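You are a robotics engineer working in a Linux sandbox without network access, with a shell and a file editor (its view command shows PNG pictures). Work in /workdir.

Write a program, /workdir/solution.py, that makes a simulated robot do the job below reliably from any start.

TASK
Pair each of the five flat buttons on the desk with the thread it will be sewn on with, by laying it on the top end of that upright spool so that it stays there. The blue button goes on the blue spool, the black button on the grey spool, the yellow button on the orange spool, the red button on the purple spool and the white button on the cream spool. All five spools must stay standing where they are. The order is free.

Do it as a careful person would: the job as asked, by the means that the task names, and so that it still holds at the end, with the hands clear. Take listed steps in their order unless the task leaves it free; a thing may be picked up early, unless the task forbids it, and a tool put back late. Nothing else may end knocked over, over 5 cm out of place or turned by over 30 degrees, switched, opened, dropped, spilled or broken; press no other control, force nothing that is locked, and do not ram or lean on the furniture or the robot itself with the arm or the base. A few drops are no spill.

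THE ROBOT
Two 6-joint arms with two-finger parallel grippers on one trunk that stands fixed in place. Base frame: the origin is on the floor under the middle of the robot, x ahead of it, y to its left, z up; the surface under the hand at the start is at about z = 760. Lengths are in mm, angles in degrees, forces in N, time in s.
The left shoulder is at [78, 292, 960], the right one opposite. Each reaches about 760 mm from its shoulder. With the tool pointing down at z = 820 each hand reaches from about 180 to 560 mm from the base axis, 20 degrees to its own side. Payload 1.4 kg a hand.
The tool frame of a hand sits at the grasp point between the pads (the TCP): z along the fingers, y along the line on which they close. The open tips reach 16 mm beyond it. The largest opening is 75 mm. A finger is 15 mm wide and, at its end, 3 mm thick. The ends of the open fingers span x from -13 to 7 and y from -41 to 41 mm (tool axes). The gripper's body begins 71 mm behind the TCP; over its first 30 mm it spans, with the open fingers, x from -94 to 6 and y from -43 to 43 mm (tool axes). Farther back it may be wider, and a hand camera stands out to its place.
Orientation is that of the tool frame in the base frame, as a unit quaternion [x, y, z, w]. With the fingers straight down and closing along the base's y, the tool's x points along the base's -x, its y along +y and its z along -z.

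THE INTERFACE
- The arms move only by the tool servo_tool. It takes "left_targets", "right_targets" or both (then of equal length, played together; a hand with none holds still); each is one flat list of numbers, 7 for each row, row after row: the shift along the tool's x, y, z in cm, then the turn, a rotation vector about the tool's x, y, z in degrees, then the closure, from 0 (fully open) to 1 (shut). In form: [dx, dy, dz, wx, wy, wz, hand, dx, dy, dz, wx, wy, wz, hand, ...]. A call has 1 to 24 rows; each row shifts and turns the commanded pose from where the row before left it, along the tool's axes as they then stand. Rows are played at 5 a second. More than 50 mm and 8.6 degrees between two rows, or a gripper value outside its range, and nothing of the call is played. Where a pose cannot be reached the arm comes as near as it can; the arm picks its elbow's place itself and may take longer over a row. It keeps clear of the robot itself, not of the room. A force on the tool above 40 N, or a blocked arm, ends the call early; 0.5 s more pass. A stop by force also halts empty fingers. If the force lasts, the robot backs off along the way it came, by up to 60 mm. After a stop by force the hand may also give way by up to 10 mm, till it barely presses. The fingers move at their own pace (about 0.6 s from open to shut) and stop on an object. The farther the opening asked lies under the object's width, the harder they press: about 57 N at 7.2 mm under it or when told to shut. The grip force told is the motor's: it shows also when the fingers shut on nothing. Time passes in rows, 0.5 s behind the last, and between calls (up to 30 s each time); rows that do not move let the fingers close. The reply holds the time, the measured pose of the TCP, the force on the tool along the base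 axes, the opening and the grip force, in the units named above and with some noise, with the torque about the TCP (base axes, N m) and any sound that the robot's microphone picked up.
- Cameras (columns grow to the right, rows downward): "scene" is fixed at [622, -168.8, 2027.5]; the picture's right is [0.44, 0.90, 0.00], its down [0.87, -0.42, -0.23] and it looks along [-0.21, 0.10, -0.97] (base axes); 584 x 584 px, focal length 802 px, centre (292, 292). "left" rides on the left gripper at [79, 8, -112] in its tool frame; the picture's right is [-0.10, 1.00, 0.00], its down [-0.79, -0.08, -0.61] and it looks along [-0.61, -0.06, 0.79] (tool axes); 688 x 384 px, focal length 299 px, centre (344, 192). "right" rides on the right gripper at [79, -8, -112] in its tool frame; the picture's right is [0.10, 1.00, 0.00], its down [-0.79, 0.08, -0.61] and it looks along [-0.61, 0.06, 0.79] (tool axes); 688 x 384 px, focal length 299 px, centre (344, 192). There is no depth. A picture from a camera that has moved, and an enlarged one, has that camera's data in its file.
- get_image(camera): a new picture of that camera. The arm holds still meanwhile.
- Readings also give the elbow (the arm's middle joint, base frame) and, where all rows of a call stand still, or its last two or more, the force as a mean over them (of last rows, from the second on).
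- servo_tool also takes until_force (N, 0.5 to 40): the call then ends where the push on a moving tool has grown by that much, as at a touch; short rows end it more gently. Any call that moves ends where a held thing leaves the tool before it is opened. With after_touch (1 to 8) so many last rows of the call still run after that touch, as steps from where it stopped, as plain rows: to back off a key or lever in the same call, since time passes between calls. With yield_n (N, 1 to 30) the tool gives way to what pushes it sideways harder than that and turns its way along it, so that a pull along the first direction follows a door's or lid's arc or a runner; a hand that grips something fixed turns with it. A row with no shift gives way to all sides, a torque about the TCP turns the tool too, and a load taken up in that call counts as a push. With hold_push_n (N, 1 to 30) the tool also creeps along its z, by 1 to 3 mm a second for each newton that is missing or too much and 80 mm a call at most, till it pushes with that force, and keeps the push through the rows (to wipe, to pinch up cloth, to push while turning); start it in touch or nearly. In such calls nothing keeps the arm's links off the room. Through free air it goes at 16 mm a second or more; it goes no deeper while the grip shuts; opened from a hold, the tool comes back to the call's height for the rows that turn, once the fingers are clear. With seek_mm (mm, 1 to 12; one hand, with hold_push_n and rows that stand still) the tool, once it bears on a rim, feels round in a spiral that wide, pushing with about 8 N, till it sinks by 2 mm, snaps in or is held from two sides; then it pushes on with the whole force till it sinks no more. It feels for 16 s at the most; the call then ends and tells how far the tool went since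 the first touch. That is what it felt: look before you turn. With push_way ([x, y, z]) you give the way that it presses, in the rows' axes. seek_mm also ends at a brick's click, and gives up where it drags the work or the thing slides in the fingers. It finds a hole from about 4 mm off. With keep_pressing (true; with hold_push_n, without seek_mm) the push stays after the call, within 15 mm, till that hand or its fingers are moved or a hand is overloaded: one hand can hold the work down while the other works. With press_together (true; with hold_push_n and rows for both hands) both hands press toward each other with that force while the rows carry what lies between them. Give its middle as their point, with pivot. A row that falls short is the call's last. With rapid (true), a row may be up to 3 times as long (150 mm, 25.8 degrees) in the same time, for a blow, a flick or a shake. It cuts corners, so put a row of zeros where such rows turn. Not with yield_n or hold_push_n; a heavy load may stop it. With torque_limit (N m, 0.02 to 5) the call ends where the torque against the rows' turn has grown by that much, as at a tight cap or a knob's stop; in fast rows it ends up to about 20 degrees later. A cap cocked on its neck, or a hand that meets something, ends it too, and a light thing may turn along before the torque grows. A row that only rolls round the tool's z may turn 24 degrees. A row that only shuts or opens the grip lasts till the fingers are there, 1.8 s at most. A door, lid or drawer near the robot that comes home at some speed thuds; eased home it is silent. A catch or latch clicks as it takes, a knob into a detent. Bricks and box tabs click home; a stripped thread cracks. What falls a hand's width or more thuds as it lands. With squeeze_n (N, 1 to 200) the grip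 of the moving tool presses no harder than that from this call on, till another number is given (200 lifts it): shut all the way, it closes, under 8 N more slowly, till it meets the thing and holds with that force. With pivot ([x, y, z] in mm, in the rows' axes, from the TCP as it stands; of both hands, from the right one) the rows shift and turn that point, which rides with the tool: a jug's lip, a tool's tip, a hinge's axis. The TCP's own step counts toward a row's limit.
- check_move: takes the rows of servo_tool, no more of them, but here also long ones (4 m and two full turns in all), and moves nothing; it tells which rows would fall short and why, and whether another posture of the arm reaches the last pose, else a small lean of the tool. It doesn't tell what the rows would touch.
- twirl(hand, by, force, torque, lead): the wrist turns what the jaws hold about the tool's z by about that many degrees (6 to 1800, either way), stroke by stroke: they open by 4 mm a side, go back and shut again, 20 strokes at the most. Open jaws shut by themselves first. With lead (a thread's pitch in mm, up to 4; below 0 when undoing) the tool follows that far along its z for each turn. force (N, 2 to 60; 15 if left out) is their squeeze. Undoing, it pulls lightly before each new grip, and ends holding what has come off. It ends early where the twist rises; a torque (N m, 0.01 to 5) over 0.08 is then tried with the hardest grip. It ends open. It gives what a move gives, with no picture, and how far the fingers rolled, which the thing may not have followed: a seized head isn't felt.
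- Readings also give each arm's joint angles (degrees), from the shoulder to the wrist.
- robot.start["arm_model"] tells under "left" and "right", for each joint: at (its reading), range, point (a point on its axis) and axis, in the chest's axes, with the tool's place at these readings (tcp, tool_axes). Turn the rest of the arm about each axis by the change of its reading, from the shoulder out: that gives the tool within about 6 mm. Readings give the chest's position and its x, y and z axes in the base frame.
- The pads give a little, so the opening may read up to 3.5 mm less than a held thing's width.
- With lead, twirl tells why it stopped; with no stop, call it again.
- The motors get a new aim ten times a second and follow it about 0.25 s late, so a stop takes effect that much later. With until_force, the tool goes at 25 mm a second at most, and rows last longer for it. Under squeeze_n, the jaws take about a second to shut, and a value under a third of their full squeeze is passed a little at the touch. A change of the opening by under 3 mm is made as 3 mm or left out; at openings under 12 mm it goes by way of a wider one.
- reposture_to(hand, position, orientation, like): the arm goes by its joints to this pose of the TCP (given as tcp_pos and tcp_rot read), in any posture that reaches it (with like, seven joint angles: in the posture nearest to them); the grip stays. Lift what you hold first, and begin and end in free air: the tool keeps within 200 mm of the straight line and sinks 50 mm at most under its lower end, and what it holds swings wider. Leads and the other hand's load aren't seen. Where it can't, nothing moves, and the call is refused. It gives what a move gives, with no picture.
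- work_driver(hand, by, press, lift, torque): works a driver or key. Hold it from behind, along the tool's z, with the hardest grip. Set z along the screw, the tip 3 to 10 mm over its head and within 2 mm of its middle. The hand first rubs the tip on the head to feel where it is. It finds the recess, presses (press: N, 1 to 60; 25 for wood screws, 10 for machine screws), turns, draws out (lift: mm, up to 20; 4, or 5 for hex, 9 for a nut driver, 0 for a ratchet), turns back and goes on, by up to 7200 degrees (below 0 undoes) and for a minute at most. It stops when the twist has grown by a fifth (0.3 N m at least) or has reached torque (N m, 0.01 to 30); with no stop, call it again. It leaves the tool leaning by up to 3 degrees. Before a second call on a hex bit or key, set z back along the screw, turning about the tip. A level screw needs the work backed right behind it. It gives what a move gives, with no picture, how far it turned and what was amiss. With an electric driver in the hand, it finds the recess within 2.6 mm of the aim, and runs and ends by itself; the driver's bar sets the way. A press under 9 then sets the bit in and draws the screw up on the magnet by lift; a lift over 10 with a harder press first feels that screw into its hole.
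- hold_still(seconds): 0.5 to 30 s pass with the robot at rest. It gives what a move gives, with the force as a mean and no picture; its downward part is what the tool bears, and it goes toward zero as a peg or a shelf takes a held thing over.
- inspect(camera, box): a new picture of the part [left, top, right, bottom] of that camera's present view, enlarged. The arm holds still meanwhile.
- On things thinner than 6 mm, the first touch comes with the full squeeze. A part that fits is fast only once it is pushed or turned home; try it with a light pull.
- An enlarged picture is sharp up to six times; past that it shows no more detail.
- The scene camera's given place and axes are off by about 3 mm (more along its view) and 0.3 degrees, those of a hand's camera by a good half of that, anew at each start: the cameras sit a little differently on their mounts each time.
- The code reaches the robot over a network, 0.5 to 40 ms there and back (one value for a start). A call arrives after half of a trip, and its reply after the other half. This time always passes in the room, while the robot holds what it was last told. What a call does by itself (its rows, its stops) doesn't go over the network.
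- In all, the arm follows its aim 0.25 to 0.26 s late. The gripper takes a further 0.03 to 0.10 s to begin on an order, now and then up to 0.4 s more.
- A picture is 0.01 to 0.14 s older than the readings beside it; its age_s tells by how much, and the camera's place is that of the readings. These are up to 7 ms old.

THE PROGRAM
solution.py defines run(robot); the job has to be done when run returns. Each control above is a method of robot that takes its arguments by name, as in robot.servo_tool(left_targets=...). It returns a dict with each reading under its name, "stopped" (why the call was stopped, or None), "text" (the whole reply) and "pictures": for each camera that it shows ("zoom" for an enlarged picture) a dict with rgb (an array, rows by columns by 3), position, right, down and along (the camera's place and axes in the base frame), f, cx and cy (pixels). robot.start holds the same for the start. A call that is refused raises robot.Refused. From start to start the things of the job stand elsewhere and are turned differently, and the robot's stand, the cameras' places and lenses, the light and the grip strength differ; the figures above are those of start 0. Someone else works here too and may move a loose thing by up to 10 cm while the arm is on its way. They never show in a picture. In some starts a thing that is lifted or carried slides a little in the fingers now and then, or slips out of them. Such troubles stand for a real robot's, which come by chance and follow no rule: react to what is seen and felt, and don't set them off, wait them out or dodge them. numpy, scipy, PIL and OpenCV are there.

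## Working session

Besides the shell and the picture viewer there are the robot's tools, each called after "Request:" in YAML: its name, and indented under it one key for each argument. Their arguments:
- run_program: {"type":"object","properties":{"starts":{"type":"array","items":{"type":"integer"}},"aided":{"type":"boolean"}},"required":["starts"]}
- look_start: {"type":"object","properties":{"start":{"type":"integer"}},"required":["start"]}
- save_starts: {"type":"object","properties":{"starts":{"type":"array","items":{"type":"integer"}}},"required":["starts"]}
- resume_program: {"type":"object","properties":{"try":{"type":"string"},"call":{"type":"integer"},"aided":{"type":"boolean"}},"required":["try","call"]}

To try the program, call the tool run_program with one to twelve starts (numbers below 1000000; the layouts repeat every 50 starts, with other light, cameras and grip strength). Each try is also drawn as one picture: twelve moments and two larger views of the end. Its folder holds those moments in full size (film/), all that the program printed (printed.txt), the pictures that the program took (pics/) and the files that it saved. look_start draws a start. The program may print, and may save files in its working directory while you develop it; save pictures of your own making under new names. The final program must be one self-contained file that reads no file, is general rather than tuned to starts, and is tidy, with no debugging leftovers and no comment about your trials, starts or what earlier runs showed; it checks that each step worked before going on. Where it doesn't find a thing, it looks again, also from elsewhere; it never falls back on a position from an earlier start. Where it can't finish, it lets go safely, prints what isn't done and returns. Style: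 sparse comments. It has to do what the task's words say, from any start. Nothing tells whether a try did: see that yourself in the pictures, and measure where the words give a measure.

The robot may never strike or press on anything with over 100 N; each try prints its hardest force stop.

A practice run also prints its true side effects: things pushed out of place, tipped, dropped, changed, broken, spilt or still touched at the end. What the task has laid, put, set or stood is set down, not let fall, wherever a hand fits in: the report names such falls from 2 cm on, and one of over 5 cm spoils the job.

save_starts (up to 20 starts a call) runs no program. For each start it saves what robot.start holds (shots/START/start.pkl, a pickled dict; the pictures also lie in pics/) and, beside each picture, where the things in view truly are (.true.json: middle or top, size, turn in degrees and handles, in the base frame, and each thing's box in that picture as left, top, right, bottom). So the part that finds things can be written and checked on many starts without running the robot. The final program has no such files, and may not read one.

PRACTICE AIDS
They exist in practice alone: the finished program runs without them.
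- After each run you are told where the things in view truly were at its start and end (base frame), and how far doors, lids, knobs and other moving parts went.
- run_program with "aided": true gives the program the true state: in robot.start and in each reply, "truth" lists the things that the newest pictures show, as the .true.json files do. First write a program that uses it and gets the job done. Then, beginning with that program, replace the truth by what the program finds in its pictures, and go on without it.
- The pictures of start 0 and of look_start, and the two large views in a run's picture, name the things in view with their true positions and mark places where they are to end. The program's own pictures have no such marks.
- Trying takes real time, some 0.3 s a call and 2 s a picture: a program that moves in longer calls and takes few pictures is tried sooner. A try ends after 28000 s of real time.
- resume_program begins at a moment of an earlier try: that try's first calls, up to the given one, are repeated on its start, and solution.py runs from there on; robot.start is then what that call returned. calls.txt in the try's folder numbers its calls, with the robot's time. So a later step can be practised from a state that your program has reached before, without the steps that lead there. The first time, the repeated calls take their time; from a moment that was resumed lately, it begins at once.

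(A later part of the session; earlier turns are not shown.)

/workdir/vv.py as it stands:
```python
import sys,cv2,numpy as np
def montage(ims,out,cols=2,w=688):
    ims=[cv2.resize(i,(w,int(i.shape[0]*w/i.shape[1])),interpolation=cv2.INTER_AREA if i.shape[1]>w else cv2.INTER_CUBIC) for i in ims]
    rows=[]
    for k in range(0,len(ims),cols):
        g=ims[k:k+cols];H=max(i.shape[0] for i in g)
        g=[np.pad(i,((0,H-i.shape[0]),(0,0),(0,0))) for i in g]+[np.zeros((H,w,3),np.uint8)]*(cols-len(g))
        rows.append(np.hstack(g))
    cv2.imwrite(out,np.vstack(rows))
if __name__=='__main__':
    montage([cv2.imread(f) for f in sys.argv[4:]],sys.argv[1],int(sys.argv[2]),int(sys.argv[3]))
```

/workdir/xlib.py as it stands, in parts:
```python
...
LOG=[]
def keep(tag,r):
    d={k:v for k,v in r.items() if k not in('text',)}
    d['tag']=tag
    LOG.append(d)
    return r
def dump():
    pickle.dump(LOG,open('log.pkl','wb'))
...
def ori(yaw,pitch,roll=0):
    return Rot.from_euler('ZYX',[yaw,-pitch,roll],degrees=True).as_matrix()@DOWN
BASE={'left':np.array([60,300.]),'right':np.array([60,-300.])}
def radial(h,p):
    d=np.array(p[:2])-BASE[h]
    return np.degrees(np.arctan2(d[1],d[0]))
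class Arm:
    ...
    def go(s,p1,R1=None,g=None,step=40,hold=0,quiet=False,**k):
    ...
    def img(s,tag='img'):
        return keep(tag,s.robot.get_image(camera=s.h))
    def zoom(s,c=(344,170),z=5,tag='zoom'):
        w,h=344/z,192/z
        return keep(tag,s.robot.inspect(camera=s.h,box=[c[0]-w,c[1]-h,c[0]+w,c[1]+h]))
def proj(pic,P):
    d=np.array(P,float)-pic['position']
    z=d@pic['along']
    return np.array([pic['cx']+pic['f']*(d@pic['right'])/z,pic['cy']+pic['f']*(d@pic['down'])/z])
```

View /workdir/v/a.png

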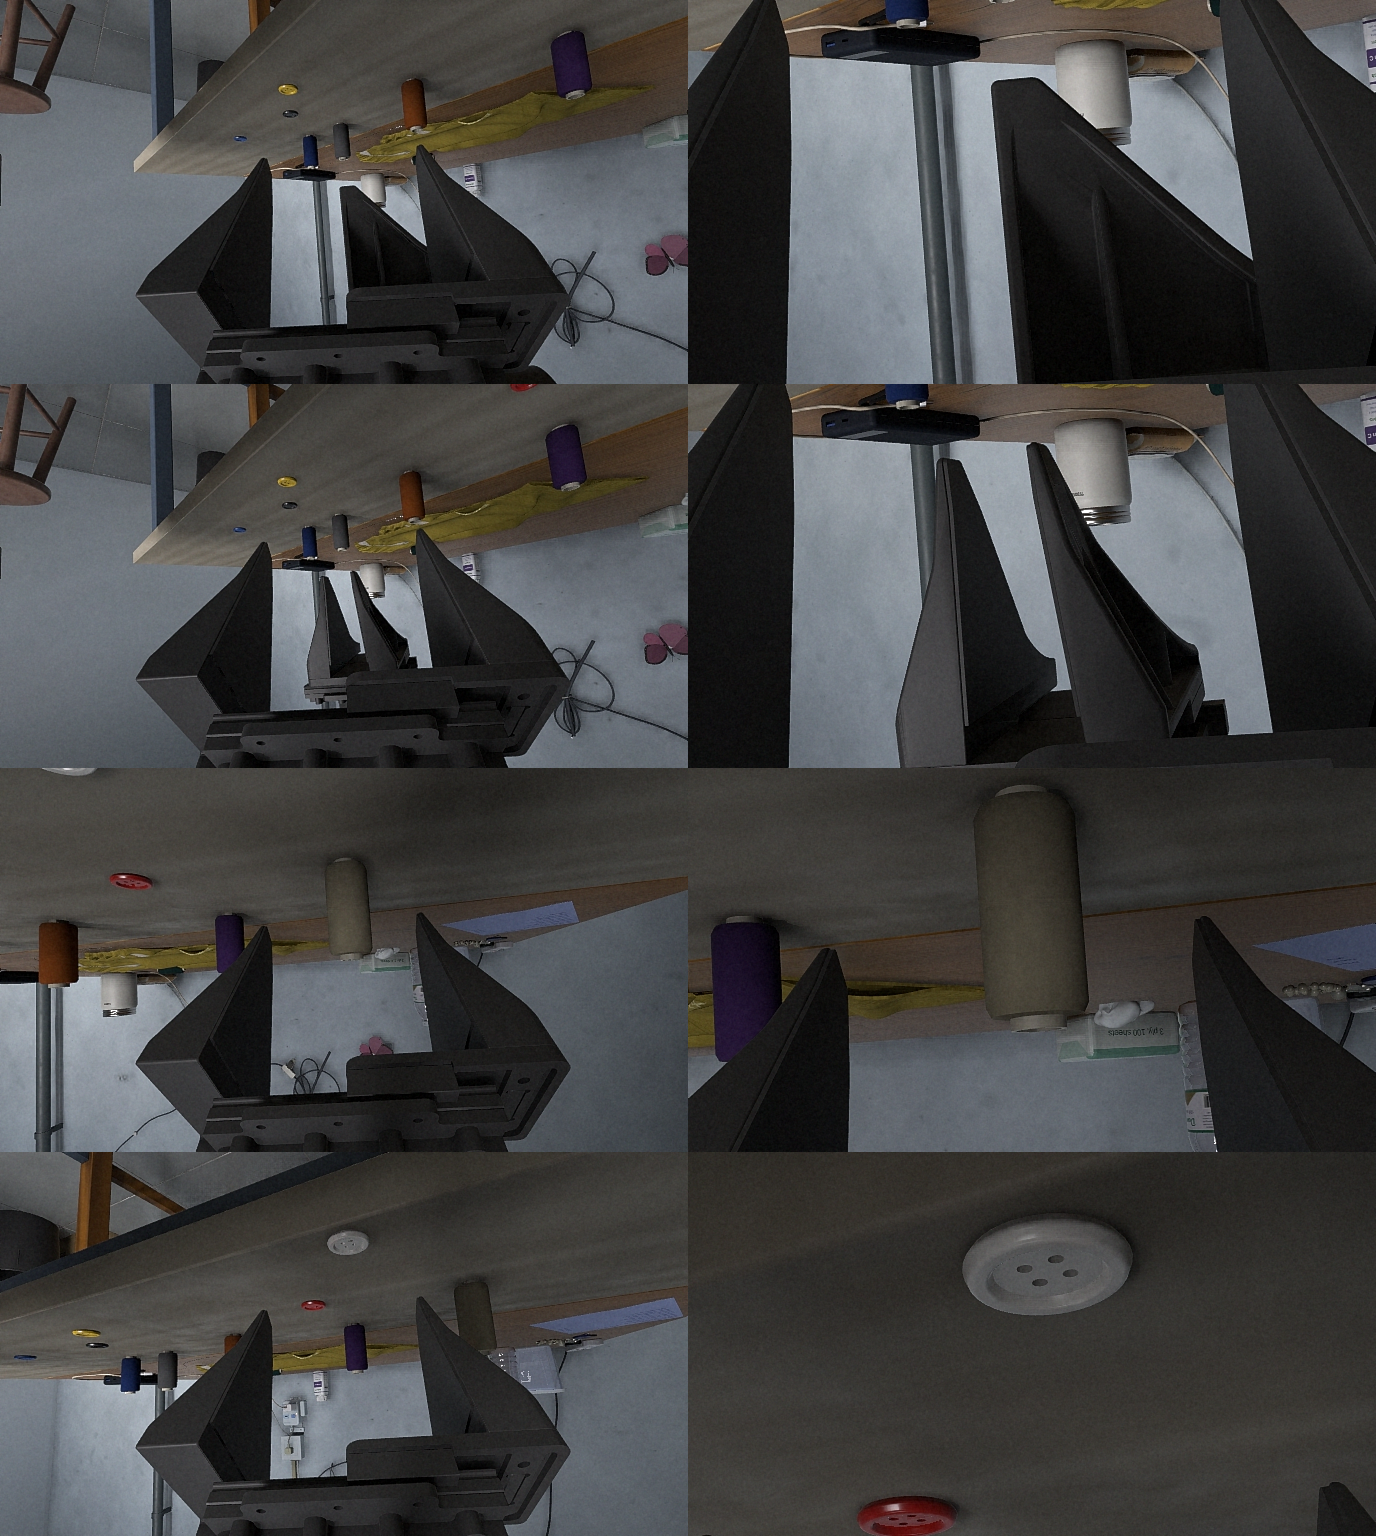

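```bash
cd /workdir; cat > e3.py <<'E'
def run(robot):
    A={h:Arm(robot,h) for h in('left','right')}
    A['left'].go([235,490,1000],ori(45,0),quiet=True)
    A['right'].go([235,-490,1000],ori(-45,0),quiet=True)
    r=keep('scene',robot.get_image(camera='scene'))
    T=r['truth']
    T=T['things'] if isinstance(T,dict) else T
    LOG.append(dict(tag='start',**{k:v for k,v in robot.start.items() if k!='pictures'}))
    B=[np.array(t['centre']) for t in T if t['name']=='button']
    S=[np.array(t['centre']) for t in T if t['name']=='thread spool' and t['centre'][2]>780]
    pic=r['pictures']['scene']
    for y in(-250,0,250):
        c=proj(pic,[450,y,780]); w=pic['f']/(pic['position'][2]-780)*190
        c=np.clip(c,w,584-w)
        keep('szoom',robot.inspect(camera='scene',box=[c[0]-w,c[1]-w,c[0]+w,c[1]+w]))
    rng=np.random.default_rng(int(B[0][0]))
    for h,idx in(('right',[0,1,2]),('left',[3,4])):
        a=A[h]; a.g=0.45
        a.go([330,BASE[h][1]*0.7,950],ori(0,0),quiet=True); a.img('survey')
        for i in idx:
            if i>=min(len(B),len(S)): continue
            d=np.linalg.norm(S[i][:2]-BASE[h])
            th=max(rng.uniform(10,32),(d-455)/4.4)
            for P,zs,tag in((B[i],(850,810),'b'),(S[i],(890,862),'s')):
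                R=ori(radial(h,P),th)
                a.go([P[0],P[1],900],R,quiet=True)
                for z in zs:
                    a.go([P[0],P[1],z],R,hold=1,quiet=True)
                    r=a.img(tag); LOG[-1]['obj']=P
                    c=proj(r['pictures'][h],P+[0,0,0 if tag=='b' else 12])
                    a.zoom(np.clip(c,[120,70],[560,300]),2.8,tag+'z'); LOG[-1]['obj']=P
                a.go([P[0],P[1],900],R,quiet=True)
        a.go([235,490*np.sign(BASE[h][1]),1000],ori(45*np.sign(BASE[h][1]),0),quiet=True)
    dump()
E
cat xlib.py e3.py > solution.py
```

```text
(no output)
```

Request:
run_program:
  starts: [0,1,3,4,12,16]
  aided: true

```text
start 0: the program ran to its end; ended at 59 s after 92 calls; force stops 0; side effects: none; picture: runs/006_start0/film.png
truly, at the start (base frame, mm): button middle [438.0, -331.0, 762.0], turned -103.0 degrees; thread spool middle [536.0, -268.0, 789.0], turned -69.0 degrees; button middle [446.0, -191.0, 762.0], turned -121.0 degrees; thread spool middle [539.0, -191.0, 789.0], turned -43.0 degrees; button middle [402.0, -128.0, 762.0], turned -85.0 degrees; thread spool middle [508.0, -37.0, 789.0], turned -31.0 degrees; button middle [450.0, 100.0, 762.0], turned -90.0 degrees; thread spool middle [552.0, 100.0, 789.0], turned -23.0 degrees; button middle [361.0, 167.0, 762.0], turned -175.0 degrees; thread spool middle [472.0, 226.0, 789.0], turned -86.0 degrees; sewing thread middle [685.0, -318.0, 760.0]
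truly, at the end (base frame, mm): button middle [438.0, -331.0, 762.0], turned -103.0 degrees; thread spool middle [536.0, -268.0, 789.0], turned -69.0 degrees; button middle [446.0, -191.0, 762.0], turned -121.0 degrees; thread spool middle [539.0, -191.0, 789.0], turned -43.0 degrees; button middle [402.0, -128.0, 762.0], turned -85.0 degrees; thread spool middle [508.0, -37.0, 789.0], turned -31.0 degrees; button middle [450.0, 100.0, 762.0], turned -90.0 degrees; thread spool middle [552.0, 100.0, 789.0], turned -23.0 degrees; button middle [361.0, 167.0, 762.0], turned -175.0 degrees; thread spool middle [472.0, 226.0, 789.0], turned -86.0 degrees

start 1: the program ran to its end; ended at 59 s after 92 calls; force stops 0; side effects: none; picture: runs/006_start1/film.png
truly, at the start (base frame, mm): button middle [517.0, -255.0, 762.0], turned 149.0 degrees; thread spool middle [557.0, -251.0, 789.0], turned -154.0 degrees; button middle [368.0, -188.0, 762.0], turned -144.0 degrees; thread spool middle [540.0, -162.0, 789.0], turned 139.0 degrees; button middle [463.0, -99.0, 762.0], turned -77.0 degrees; thread spool middle [584.0, -59.0, 789.0], turned -128.0 degrees; button middle [355.0, 83.0, 762.0], turned 163.0 degrees; thread spool middle [535.0, 97.0, 789.0], turned 34.0 degrees; button middle [429.0, 266.0, 762.0], turned 146.0 degrees; thread spool middle [553.0, 192.0, 789.0], turned 88.0 degrees
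truly, at the end (base frame, mm): button middle [517.0, -255.0, 762.0], turned 149.0 degrees; thread spool middle [557.0, -251.0, 789.0], turned -154.0 degrees; button middle [368.0, -188.0, 762.0], turned -144.0 degrees; thread spool middle [540.0, -162.0, 789.0], turned 139.0 degrees; button middle [463.0, -99.0, 762.0], turned -77.0 degrees; thread spool middle [584.0, -59.0, 789.0], turned -128.0 degrees; button middle [355.0, 83.0, 762.0], turned 163.0 degrees; thread spool middle [535.0, 97.0, 789.0], turned 34.0 degrees; button middle [429.0, 266.0, 762.0], turned 146.0 degrees; thread spool middle [553.0, 192.0, 789.0], turned 88.0 degrees

start 3: the program ran to its end; ended at 61 s after 92 calls; force stops 0; side effects: none; picture: runs/006_start3/film.png
truly, at the start (base frame, mm): button middle [474.0, -359.0, 762.0], turned 33.0 degrees; thread spool middle [582.0, -303.0, 789.0], turned -125.0 degrees; button middle [491.0, -233.0, 762.0], turned -8.0 degrees; thread spool middle [551.0, -177.0, 789.0], turned 91.0 degrees; button middle [487.0, -155.0, 762.0], turned 164.0 degrees; thread spool middle [581.0, -76.0, 789.0], turned 101.0 degrees; button middle [416.0, 15.0, 762.0], turned -165.0 degrees; thread spool middle [517.0, 47.0, 789.0], turned -163.0 degrees; button middle [476.0, 169.0, 762.0], turned 27.0 degrees; thread spool middle [536.0, 129.0, 789.0], turned 77.0 degrees; sewing thread middle [685.0, -368.0, 760.0]; wrist strap middle [676.0, -530.0, 762.0]
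truly, at the end (base frame, mm): button middle [474.0, -359.0, 762.0], turned 33.0 degrees; thread spool middle [582.0, -303.0, 789.0], turned -125.0 degrees; button middle [491.0, -233.0, 762.0], turned -8.0 degrees; thread spool middle [551.0, -177.0, 789.0], turned 91.0 degrees; button middle [487.0, -155.0, 762.0], turned 164.0 degrees; thread spool middle [581.0, -76.0, 789.0], turned 101.0 degrees; button middle [416.0, 15.0, 762.0], turned -165.0 degrees; thread spool middle [517.0, 47.0, 789.0], turned -163.0 degrees; button middle [476.0, 169.0, 762.0], turned 27.0 degrees; thread spool middle [536.0, 129.0, 789.0], turned 77.0 degrees

start 4: the program ran to its end; ended at 56 s after 92 calls; force stops 0; side effects: none; picture: runs/006_start4/film.png
truly, at the start (base frame, mm): button middle [444.0, -210.0, 762.0], turned 53.0 degrees; thread spool middle [479.0, -231.0, 789.0], turned 152.0 degrees; button middle [410.0, -140.0, 762.0], turned -18.0 degrees; thread spool middle [468.0, -107.0, 789.0], turned -29.0 degrees; button middle [415.0, -67.0, 762.0], turned -154.0 degrees; thread spool middle [499.0, -37.0, 789.0], turned -173.0 degrees; button middle [402.0, 118.0, 762.0], turned -76.0 degrees; thread spool middle [475.0, 148.0, 789.0], turned -128.0 degrees; button middle [433.0, 271.0, 762.0], turned 98.0 degrees; thread spool middle [466.0, 226.0, 789.0], turned -22.0 degrees; wrist strap middle [626.0, -430.0, 762.0]
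truly, at the end (base frame, mm): button middle [444.0, -210.0, 762.0], turned 53.0 degrees; thread spool middle [479.0, -231.0, 789.0], turned 152.0 degrees; button middle [410.0, -140.0, 762.0], turned -18.0 degrees; thread spool middle [468.0, -107.0, 789.0], turned -29.0 degrees; button middle [415.0, -67.0, 762.0], turned -154.0 degrees; thread spool middle [499.0, -37.0, 789.0], turned -173.0 degrees; button middle [402.0, 118.0, 762.0], turned -76.0 degrees; thread spool middle [475.0, 148.0, 789.0], turned -128.0 degrees; button middle [433.0, 271.0, 762.0], turned 98.0 degrees; thread spool middle [466.0, 226.0, 789.0], turned -22.0 degrees

start 12: the program ran to its end; ended at 60 s after 92 calls; force stops 0; side effects: none; picture: runs/006_start12/film.png
truly, at the start (base frame, mm): button middle [337.0, -227.0, 762.0], turned 28.0 degrees; thread spool middle [420.0, -240.0, 789.0], turned -110.0 degrees; button middle [376.0, -136.0, 762.0], turned -35.0 degrees; thread spool middle [432.0, -167.0, 789.0], turned 33.0 degrees; button middle [397.0, -67.0, 762.0], turned 7.0 degrees; thread spool middle [483.0, 25.0, 789.0], turned 135.0 degrees; button middle [299.0, 138.0, 762.0], turned -86.0 degrees; thread spool middle [433.0, 115.0, 789.0], turned 128.0 degrees; button middle [294.0, 287.0, 762.0], turned -108.0 degrees; thread spool middle [443.0, 199.0, 789.0], turned -119.0 degrees; threaded needle middle [540.0, -103.0, 760.0], turned -9.0 degrees; wrist strap middle [576.0, -430.0, 762.0]; pair of shorts middle [667.0, -46.0, 766.0], its own corners [[589.0, 87.0, 761.0], [575.0, 91.0, 761.0], [605.0, -271.0, 762.0], [555.0, -148.0, 762.0]], 56% lying open; charging cable plug middle [625.0, -448.0, 763.0], turned -54.0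 degrees; sewing thread middle [585.0, -268.0, 760.0]; power bank middle [661.0, -515.0, 772.0], turned -101.0 degrees
truly, at the end (base frame, mm): button middle [337.0, -227.0, 762.0], turned 28.0 degrees; thread spool middle [420.0, -240.0, 789.0], turned -110.0 degrees; button middle [376.0, -136.0, 762.0], turned -35.0 degrees; thread spool middle [432.0, -167.0, 789.0], turned 33.0 degrees; button middle [397.0, -67.0, 762.0], turned 7.0 degrees; thread spool middle [483.0, 25.0, 789.0], turned 135.0 degrees; button middle [299.0, 138.0, 762.0], turned -86.0 degrees; thread spool middle [433.0, 115.0, 789.0], turned 128.0 degrees; button middle [294.0, 287.0, 762.0], turned -108.0 degrees; thread spool middle [443.0, 199.0, 789.0], turned -119.0 degrees; wrist strap middle [576.0, -430.0, 762.0]

start 16: the program ran to its end; ended at 58 s after 92 calls; force stops 0; side effects: none; picture: runs/006_start16/film.png
truly, at the start (base frame, mm): button middle [471.0, -196.0, 762.0], turned -125.0 degrees; thread spool middle [550.0, -217.0, 789.0], turned -1.0 degrees; button middle [397.0, -89.0, 762.0], turned -148.0 degrees; thread spool middle [530.0, -87.0, 789.0], turned -123.0 degrees; button middle [450.0, -50.0, 762.0], turned -90.0 degrees; thread spool middle [584.0, 50.0, 789.0], turned -132.0 degrees; button middle [455.0, 165.0, 762.0], turned 40.0 degrees; thread spool middle [517.0, 176.0, 789.0], turned 71.0 degrees; button middle [494.0, 254.0, 762.0], turned 67.0 degrees; thread spool middle [520.0, 284.0, 789.0], turned 99.0 degrees
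truly, at the end (base frame, mm): button middle [471.0, -196.0, 762.0], turned -125.0 degrees; thread spool middle [550.0, -217.0, 789.0], turned -1.0 degrees; button middle [397.0, -89.0, 762.0], turned -148.0 degrees; thread spool middle [530.0, -87.0, 789.0], turned -123.0 degrees; button middle [450.0, -50.0, 762.0], turned -90.0 degrees; thread spool middle [584.0, 50.0, 789.0], turned -132.0 degrees; button middle [455.0, 165.0, 762.0], turned 40.0 degrees; thread spool middle [517.0, 176.0, 789.0], turned 71.0 degrees; button middle [494.0, 254.0, 762.0], turned 67.0 degrees; thread spool middle [544.0, 324.0, 773.0], turned 151.0 degrees
```

```bash
cd /workdir; cat > ld.py <<'E'
import pickle,numpy as np,cv2,sys
from vv import montage
def load(d):
    L=pickle.load(open(f'runs/{d}/log.pkl','rb'))
    last={}
    out=[]
    for e in L:
        if e['tag']=='go': last=e
        elif e.get('pictures'):
            p=dict(list(e['pictures'].values())[0]); p['tag']=e['tag']; p['obj']=e.get('obj'); p['rd']=last; p['truth']=e.get('truth'); p['cam']=list(e['pictures'])[0]
            out.append(p)
    return out,L
E
python3 -c "
from ld import *
P,L=load('006_start16')
print(len(P),[p['tag'] for p in P][:14])
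z=[p['rgb'][:,:,::-1] for p in P if p['tag'] in('bz','sz')]
montage(z,'v/a.png',4,430)
"; du -sh runs
```

```text
46 ['scene', 'szoom', 'szoom', 'szoom', 'survey', 'b', 'bz', 'b', 'bz', 's', 'sz', 's', 'sz', 'b']
358M	runs
```

View /workdir/v/a.png

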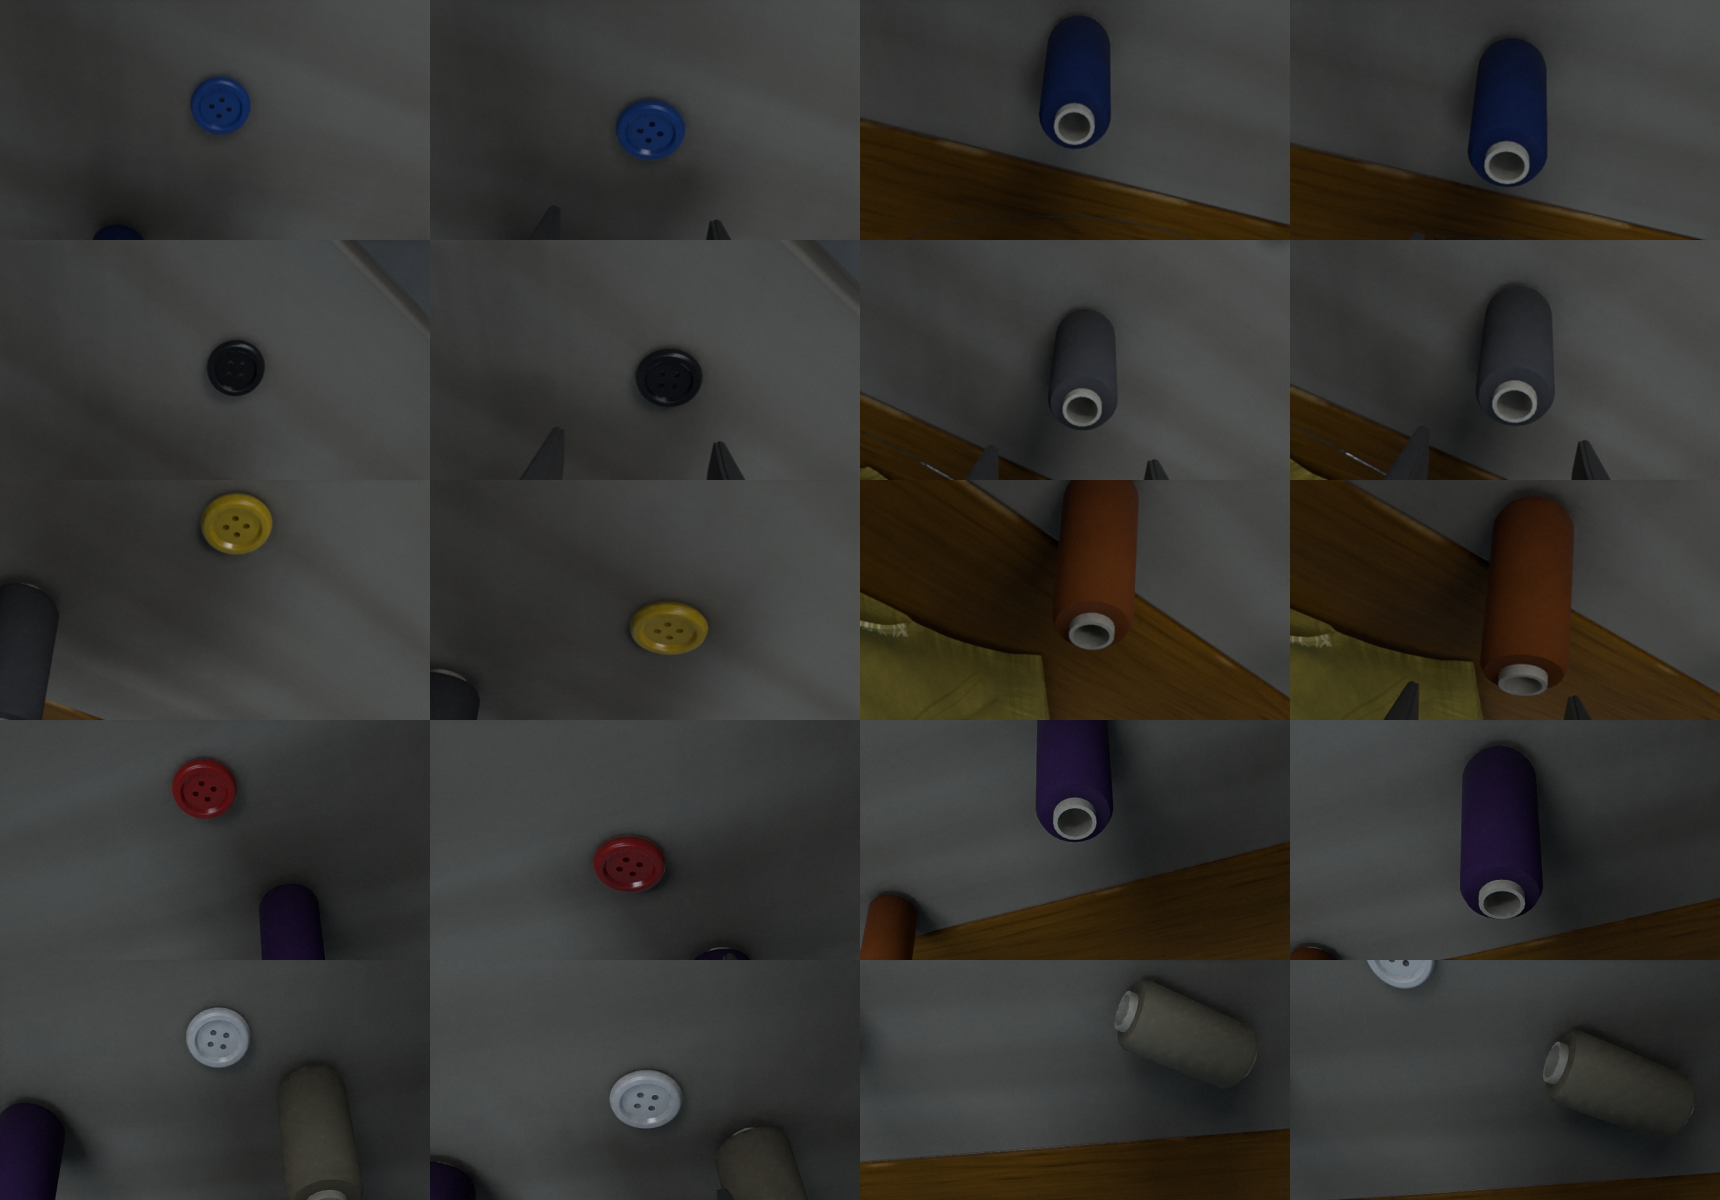

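```bash
cd /workdir; python3 -c "
from ld import *
P,L=load('005_start0')
a=P[5]['rgb'][0:290,260:440]; b=P[7]['rgb'][40:180,255:465]; c=P[7]['rgb'][330:384,160:280]
P2,_=load('006_start16')
z=[p for p in P2 if p['tag']=='sz'][5]['rgb'][260:360,320:480]
def up(i,k): return cv2.resize(np.clip(i[:,:,::-1]*2.0,0,255).astype(np.uint8),None,fx=k,fy=k,interpolation=cv2.INTER_CUBIC)
A=up(a,3);B=up(b,3);Z=up(z,4)
o=np.zeros((870,540+640,3),np.uint8);o[:,:540]=A;o[:420,540:540+630]=B;o[420:820,540:]=Z
cv2.imwrite('v/a.png',o)
print(P2[5]['truth'][:2], [ (t['name'],t.get('box')) for t in P2[5]['truth']])
"
```

```text
[{'name': 'button', 'centre': [471.0, -196.0, 762.0], 'size': [22.0, 21.0, 4.0], 'yaw': -125.0, 'tilt': 0, 'foot_top_z': [760.0, 764.0]}, {'name': 'thread spool', 'centre': [550.0, -217.0, 789.0], 'size': [25.0, 25.0, 58.0], 'yaw': -1.0, 'tilt': 0, 'foot_top_z': [760.0, 818.0]}] [('button', None), ('thread spool', None), ('button', None), ('thread spool', None), ('button', None), ('thread spool', None), ('button', None), ('thread spool', None), ('button', None), ('thread spool', None), ('sewing thread', None), ('wrist strap', None), ('pair of shorts', None), ('charging cable plug', None), ('thread spool', None), ('power bank', None)]
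```

View /workdir/v/a.png

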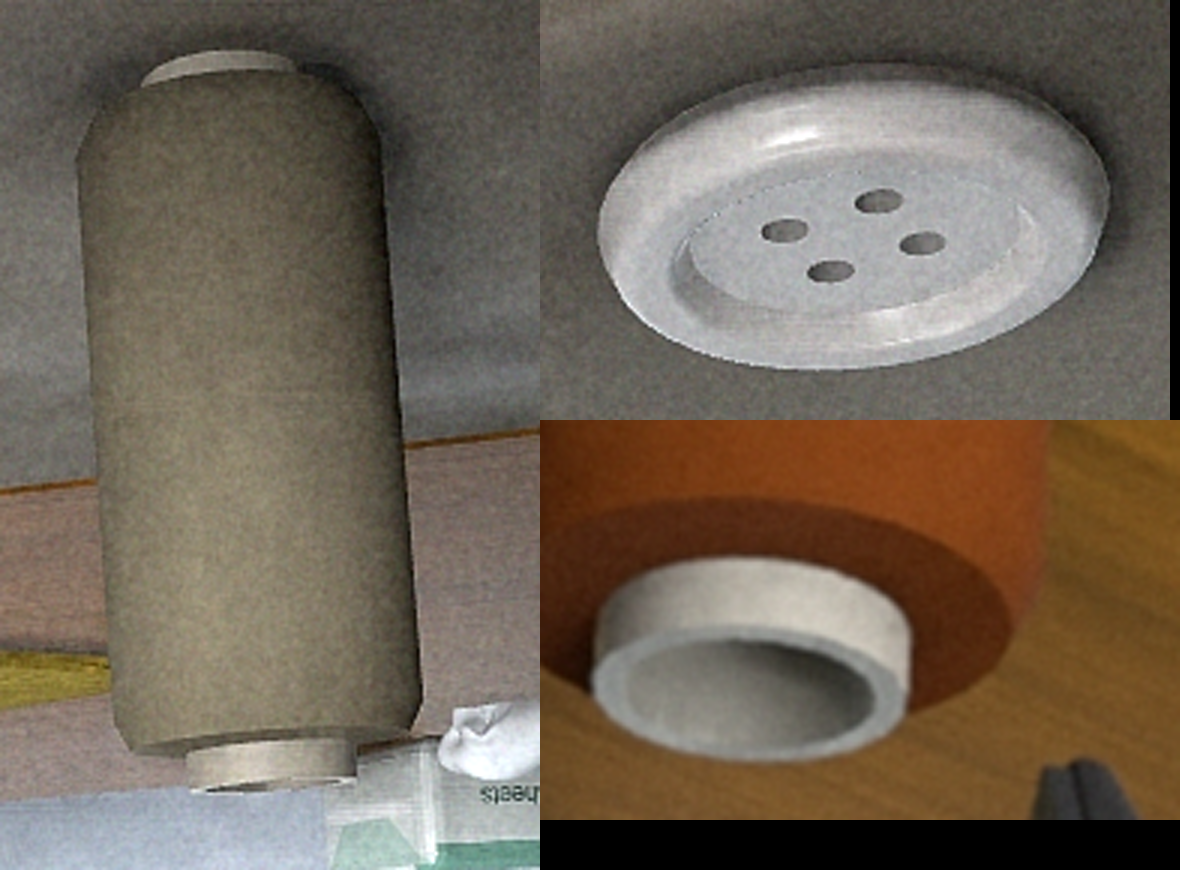

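```bash
cd /workdir; cat > fit0.py <<'E'
import numpy as np, cv2
from scipy.spatial.transform import Rotation as Rot
UP=np.array([0,0,1.])
# (radius, height) from reference point; sign: +1 brighter inside, -1 darker inside, 0 any
SHAPES={
 'button':[([(9.6,-1.8),(10.5,-1.1),(10.8,0),(10.5,1.1),(9.4,1.8)],0,64)],
 'spool':[([(6.5,0),(6.5,-3)],1,48),([(5.3,0)],-1,32),([(11.2,-3),(12.3,-6),(12.3,-52),(11.2,-55)],0,80)],
}
def unit(v): return v/np.linalg.norm(v,axis=-1,keepdims=True)
class View:
    def __init__(s,pic):
        s.rgb=np.asarray(pic['rgb'],np.float32)
        s.o=np.array(pic['position'],float)
        u,_,vt=np.linalg.svd(np.array([pic['right'],pic['down'],pic['along']],float))
        s.R=u@vt
        s.f=pic['f']; s.c=np.array([pic['cx'],pic['cy']])-0.5
        s.smooth={}
    def project(s,P):
        d=(np.asarray(P)-s.o)@s.R.T
        return s.c+s.f*d[...,:2]/np.maximum(d[...,2:],1)
    def scale(s,P): return s.f/max((P-s.o)@s.R[2],1)
    def sample(s,uv,blur=0):
        if blur not in s.smooth: s.smooth[blur]=cv2.GaussianBlur(s.rgb,(0,0),blur) if blur else s.rgb
        uv=np.asarray(uv,np.float32)
        return cv2.remap(s.smooth[blur],uv[...,0],uv[...,1],cv2.INTER_LINEAR,borderMode=cv2.BORDER_REPLICATE)
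    def inside(s,uv,m=0):
        h,w=s.rgb.shape[:2]
        return (uv[...,0]>m)&(uv[...,0]<w-1-m)&(uv[...,1]>m)&(uv[...,1]<h-1-m)
def basis(n):
    a=unit(np.cross(n,[0,1,0] if abs(n[1])<.8 else [1,0,0])); return a,np.cross(n,a)
def outline(v,prof,X,n,count):
    a,b=basis(n); t=np.linspace(0,2*np.pi,96,endpoint=False)[:,None]
    ring=np.cos(t)*a+np.sin(t)*b
    P=np.concatenate([X+r*ring+h*n for r,h in prof])
    uv=v.project(P)
    k=cv2.convexHull((uv-uv.mean(0)).astype(np.float32),returnPoints=False)[:,0]; k=np.append(k,k[0])
    s=np.r_[0,np.cumsum(np.linalg.norm(np.diff(uv[k],axis=0),axis=1))]
    def at(q): return np.stack([np.interp(q%s[-1],s,P[k,i]) for i in range(3)],1)
    q=(np.arange(count)+.5)*s[-1]/count; e=s[-1]/count/3
    Q=at(q); tan=unit(v.project(at(q+e))-v.project(at(q-e)))
    nor=tan[:,::-1]*[1,-1]; p=v.project(Q)
    nor*=np.sign(((p-p.mean(0))*nor).sum())
    return Q,p,nor
def edges(v,p,nor,reach,sign,blur):
    d=np.linspace(-reach,reach,33); step=d[1]-d[0]
    tan=nor[:,::-1]*[1,-1]; g=0
    h=max(step,.6)
    for side in(-1.2,0,1.2):
        base=p[:,None]+d[None,:,None]*nor[:,None]+side*blur*tan[:,None]
        g=g+(v.sample(base-h*nor[:,None],blur)-v.sample(base+h*nor[:,None],blur))
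    g=g/3/(2*h)*np.hypot(blur,h*.6)*2.5
    m=np.linalg.norm(g,axis=2)/1.73
    if sign: m=m*(sign*g[...,1:].sum(2)>0)
    pk=(m[:,1:-1]>=m[:,:-2])&(m[:,1:-1]>m[:,2:])
    w=pk*m[:,1:-1]/(m[:,1:-1]+12)*np.exp(-2*(d[1:-1]/reach)**2)
    k=w.argmax(1)+1; i=np.arange(len(p))
    a,b,c=m[i,k-1],m[i,k],m[i,k+1]
    off=d[k]+step*np.clip((a-c)/(2*np.minimum(a-2*b+c,-1e-6)),-.5,.5)
    return off,b*(w.max(1)>0)*v.inside(p,3)
def fit(v,kind,X,n,tilt_sd=4.,wide=3.,shapes=None,dbg=None):
    X=np.array(X,float); X0=X.copy(); n0=n=np.array(n,float)
    parts=shapes or SHAPES[kind]
    for it,mm in enumerate([wide,wide,wide*.6,wide*.6,1.2,1.2,.8,.8,.8]):
        k=v.scale(X); reach=max(mm*k,2.5); blur=float(np.clip(round(reach/4*2)/2,.5,4))
        a,b=basis(n); J=[];E=[];W=[];PP=[];ID=[]
        for j,(prof,sign,count) in enumerate(parts):
            Q,p,nor=outline(v,prof,X,n,count)
            off,m=edges(v,p,nor,reach,sign,blur)
            moves=[np.eye(3)[i] for i in range(3)]+[np.cross(w,Q-X)*np.pi/180 for w in(a,b)]
            J.append(np.stack([((v.project(Q+.1*w)-p)*nor).sum(1)*10 for w in moves],1))
            E.append(off);W.append(m**2/(m**2+36));PP.append(np.c_[p,nor]);ID+=[j]*count
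        J,E,W=map(np.concatenate,(J,E,W)); sd=max(reach/5,.4)
        tilt=np.degrees(np.cross(n,n0)); 
        P=np.diag([1/30**2]*3+[1/tilt_sd**2]*2); p0=np.r_[X0-X,tilt@a,tilt@b]
        x=np.zeros(5)
        for _ in range(4):
            w=W/(1+((E-J@x)/sd)**2)**(1 if it<4 else 2)/sd**2/4
            H=J.T@(J*w[:,None])+P
            x=np.linalg.solve(H,J.T@(w*E)+P@p0)
        X=X+x[:3]; n=Rot.from_rotvec(np.radians(x[3]*a+x[4]*b)).apply(n)
    res=E-J@x; ID=np.array(ID)
    good=(np.abs(res)<max(.3*k,.7))&(W>.3)
    return dict(X=X,n=n,H=H,q=[good[ID==j].mean() for j in range(len(parts))],pts=np.concatenate(PP),res=res,off=E,W=W,id=ID,k=k)
def draw(v,f,im=None,z=2):
    if im is None: im=cv2.resize(np.clip(v.rgb[:,:,::-1]*1.6,0,255).astype(np.uint8),None,fx=z,fy=z,interpolation=cv2.INTER_CUBIC)
    for (x,y,a,b),o,r,w in zip(f['pts'],f['off'],f['res'],f['W']):
        c=(0,255,0) if abs(r)<max(.3*f['k'],.7) and w>.3 else (0,0,255)
        cv2.circle(im,(int(((x+a*(o-r)+.5)*z-.5)*8),int(((y+b*(o-r)+.5)*z-.5)*8)),8,c,-1,cv2.LINE_AA,3)
    return im
E
python3 -c "
from ld import *
P,L=load('006_start16')
print([ (t['name'],t.get('box')) for t in P[5]['truth']][:3]); print([k for k in L[8]]); print(P[6]['truth'][0])
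"; ls runs/006_start16/pics | head -12
```

```text
[('button', None), ('thread spool', None), ('button', None)]
['stopped', 'taken', 'truth', 'pictures', 'tag']
{'name': 'button', 'centre': [471.0, -196.0, 762.0], 'size': [22.0, 21.0, 4.0], 'yaw': -125.0, 'tilt': 0, 'foot_top_z': [760.0, 764.0]}
000_left.json
000_left.png
000_right.json
000_right.png
000_scene.json
000_scene.png
003_scene.json
003_scene.png
004_zoom.json
004_zoom.png
005_zoom.json
005_zoom.png
```

```bash
cd /workdir; cat >> fit0.py <<'E'
def flat(v,z,lo,hi,res):
    x,y=np.arange(lo[0],hi[0],res),np.arange(lo[1],hi[1],res)
    P=np.stack(np.broadcast_arrays(x[None,:],y[:,None],z),-1)
    uv=v.project(P); ok=v.inside(uv,1)&((P-v.o)@v.R[2]>40)
    k=v.scale(P[len(y)//2,len(x)//2])
    im=v.sample(uv,float(np.clip(round(k*res)/2,0,3)))
    im=cv2.GaussianBlur(im,(0,0),.8)
    ok=cv2.erode(ok.astype(np.uint8),np.ones((5,5),np.uint8))[...,None]
    return P,cv2.Sobel(im,-1,1,0)*ok/(8*res),cv2.Sobel(im,-1,0,1)*ok/(8*res)
def circle(r,res,sd):
    n=int((r+3*sd)/res); y,x=np.mgrid[-n:n+1,-n:n+1]*res
    k=np.exp(-.5*((np.hypot(x,y)-r)/sd)**2)
    return (k/k.sum()).astype(np.float32),np.arctan2(y,x).astype(np.float32)
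def cands(v,kind,z,lo,hi,most=10):
    conv=lambda a,k:cv2.filter2D(a,-1,k,borderType=cv2.BORDER_CONSTANT)
    if kind=='spool':
        res=.5; P,gx,gy=flat(v,z,lo,hi,res)
        gx,gy=gx[...,1:].mean(2),gy[...,1:].mean(2); m=np.hypot(gx,gy)+2.
        gx,gy=gx/m,gy/m; S=[]
        for s in(.9,1,1.12):
            t=0
            for r,sg in((4.8,1),(7.0,-1)):
                k,a=circle(r*s,res,.45); t=t+sg*(conv(gx,k*np.cos(a))+conv(gy,k*np.sin(a)))/2
            S.append(t)
    else:
        res=.8; P,gx,gy=flat(v,z,lo,hi,res)
        xx,yy,xy=(gx*gx).mean(2),(gy*gy).mean(2),(gx*gy).mean(2); m=xx+yy+2.**2
        c,d=(xx-yy)/m,2*xy/m; S=[]
        for s in(.9,1,1.12):
            k,a=circle(11*s,res,.6); S.append(conv(c,k*np.cos(2*a))+conv(d,k*np.sin(2*a)))
    best=np.max(S,0); which=np.argmax(S,0); out=[]
    for _ in range(most):
        i=np.unravel_index(best.argmax(),best.shape)
        if best[i]<.2: break
        out.append((v.o+(P[i]-v.o)/(.9,1,1.12)[which[i]],best[i],P[i]))
        cv2.circle(best,(int(i[1]),int(i[0])),int(12/res),0,-1)
    return out
E
cat > t1.py <<'E'
from ld import *; from fit0 import *
import time
for d in ['006_start0','006_start1']:
    P,L=load(d)
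    T=P[0]['truth']
    for p in P[1:2]+P[4:6]+P[9:11]:
        v=View(p); t0=time.time()
        for kind,z,name in(('spool',818,'thread spool'),('button',762,'button')):
            G=np.array([t['centre'] for t in T if t['name']==name])
            s=''
            for X,sc,Q in cands(v,kind,z,(230,-450),(660,420),7):
                f=fit(v,kind,X,UP)
                e=(Q-G)[np.linalg.norm((Q-G)[:,:2],axis=1).argmin()]
                s+=f" [{sc:.2f} {e[0]:.0f},{e[1]:.0f} q"+''.join('%d'%min(9,x*10) for x in f['q'])+']'
            print(p['tag'],kind,s)
        print(round(time.time()-t0,1))
E
python3 t1.py
```

```text
szoom spool  [0.91 3,-7 q996] [0.91 2,-7 q898] [0.80 -230,4 q751] [0.51 -124,54 q515] [0.48 -82,-6 q515] [0.46 -86,-63 q332] [0.27 110,44 q320]
szoom button  [0.96 2,-7 q9] [0.90 2,-7 q9] [0.79 4,-9 q7] [0.78 94,50 q5] [0.71 91,-11 q5] [0.71 -106,-60 q5] [0.40 111,-9 q2]
1.1
survey spool  [0.71 1,4 q609] [0.56 -4,6 q439] [0.42 -3,4 q446] [0.39 -136,-106 q970] [0.32 -136,-131 q302] [0.31 -222,-83 q301] [0.30 -132,-44 q350]
survey button  [0.92 -2,3 q9] [0.90 1,3 q9] [0.76 157,12 q7] [0.76 2,3 q9] [0.70 -3,3 q6] [0.69 167,80 q9] [0.51 104,9 q6]
1.0
b spool  [0.46 -2,0 q937] [0.43 -144,-62 q410] [0.31 66,-34 q311] [0.30 4,28 q613] [0.28 22,66 q521] [0.28 20,35 q331] [0.27 -18,-5 q122]
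b button  [0.87 1,-1 q9] [0.84 -1,-4 q9] [0.56 206,-42 q6] [0.52 209,75 q7] [0.49 105,64 q5] [0.33 95,0 q4] [0.30 161,-29 q4]
1.1
s spool  [0.81 -0,2 q285] [0.77 -2,2 q655] [0.37 105,-28 q501] [0.36 57,-27 q521] [0.34 82,76 q321] [0.34 110,-40 q440] [0.31 83,93 q072]
s button  [0.89 138,-68 q7] [0.80 144,41 q7] [0.31 110,-71 q2] [0.28 156,16 q2] [0.26 132,39 q5] [0.26 159,-61 q4] [0.24 116,26 q2]
1.0
sz spool  [0.81 -0,2 q585] [0.33 58,-25 q600] [0.29 64,4 q210] [0.28 70,-41 q411] [0.27 59,-11 q321] [0.24 82,14 q030] [0.23 31,-6 q112]
sz button  [0.92 138,-68 q7] [0.32 158,-55 q2] [0.30 156,15 q1] [0.29 110,-69 q1] [0.25 142,34 q3] [0.25 159,-67 q1] [0.24 118,-2 q0]
1.1
szoom spool  [0.90 4,4 q999] [0.90 4,4 q998] [0.75 -210,22 q861] [0.66 -154,-16 q552] [0.53 -65,68 q313] [0.50 5,4 q555] [0.46 -31,10 q502]
szoom button  [0.96 5,5 q9] [0.93 5,5 q9] [0.86 4,5 q9] [0.83 42,0 q7] [0.82 24,94 q8] [0.51 46,97 q4] [0.49 125,45 q2]
1.1
survey spool  [0.77 -18,24 q759] [0.76 -12,20 q989] [0.65 8,15 q899] [0.64 4,15 q786] [0.42 54,24 q462] [0.39 52,53 q722] [0.36 56,-2 q633]
survey button  [0.97 1,4 q9] [0.95 -2,12 q9] [0.90 -15,8 q9] [0.82 8,12 q9] [0.74 171,50 q7] [0.71 119,15 q9] [0.65 157,-71 q7]
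1.0
b spool  [0.88 -2,1 q798] [0.86 -10,0 q989] [0.81 7,1 q999] [0.39 96,-62 q261] [0.36 4,-40 q401] [0.34 41,-140 q431] [0.33 52,-191 q331]
b button  [0.93 4,-3 q9] [0.88 156,1 q9] [0.59 134,16 q9] [0.54 47,3 q5] [0.52 22,92 q4] [0.50 113,38 q4] [0.43 129,16 q3]
1.0
s spool  [0.90 -9,-3 q999] [0.86 -2,-2 q894] [0.86 4,-2 q994] [0.42 38,-32 q333] [0.39 67,-30 q432] [0.39 46,40 q421] [0.33 40,-44 q522]
s button  [0.93 92,7 q8] [0.91 113,-25 q9] [0.87 167,119 q9] [0.52 114,36 q4] [0.36 44,86 q2] [0.29 132,14 q2] [0.28 88,-23 q2]
1.1
sz spool  [0.88 4,-2 q994] [0.31 47,40 q201] [0.31 67,-30 q211] [0.27 79,-26 q131] [0.24 94,-50 q400] [0.24 60,24 q411] [0.23 75,-4 q221]
sz button  [0.93 91,7 q9] [0.30 88,-23 q1] [0.27 43,86 q0] [0.25 87,33 q1] [0.24 131,92 q3] [0.24 110,25 q3] [0.24 67,7 q1]
1.0
```

```bash
cd /workdir; cat > t2.py <<'E'
from ld import *; from fit0 import *
import sys
Z=[];ims=[]
for s in (0,1,3,4,12,16):
    P,L=load(f'006_start{s}')
    for i,p in enumerate(P):
        if p['tag'] not in('bz','sz'): continue
        v=View(p); kind='button' if p['tag']=='bz' else 'spool'; z=762 if kind=='button' else 818
        c=cands(v,kind,z,p['obj'][:2]-45,p['obj'][:2]+45,1)
        if not c: print('none',s,i); continue
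        f=fit(v,kind,c[0][0],UP); f=fit(v,kind,f['X'],f['n'],wide=1.5)
        Z.append((s,i,kind,f))
        if s in(0,1) and i%4==2:
            u=v.project(f['X']-[0,0,20*(kind=='spool')]); im=draw(v,f); w=190 if kind=='spool' else 130
            im=cv2.getRectSubPix(im,(2*w,2*w),tuple(u*2)); ims.append(im)
pickle.dump(Z,open('z.pkl','wb'))
montage(ims[:15],'v/a.png',5,340)
for kind in('button','spool'):
    F=[f for _,_,k,f in Z if k==kind]
    print(kind,np.percentile([f['q'] for f in F],[10,50,90],axis=0).round(2))
    for j in range(len(F[0]['q'])):
        print(j,np.median([np.median(f['res'][f['id']==j])/f['k'] for f in F]))
E
python3 t2.py
```

```text
button [[0.92]
 [0.99]
 [1.  ]]
0 -0.0025395865455775934
spool [[0.6  0.78 0.36]
 [0.98 1.   0.71]
 [1.   1.   0.8 ]]
0 0.08614927559030822
1 -0.013188305225308814
2 -0.04853491162435425
```

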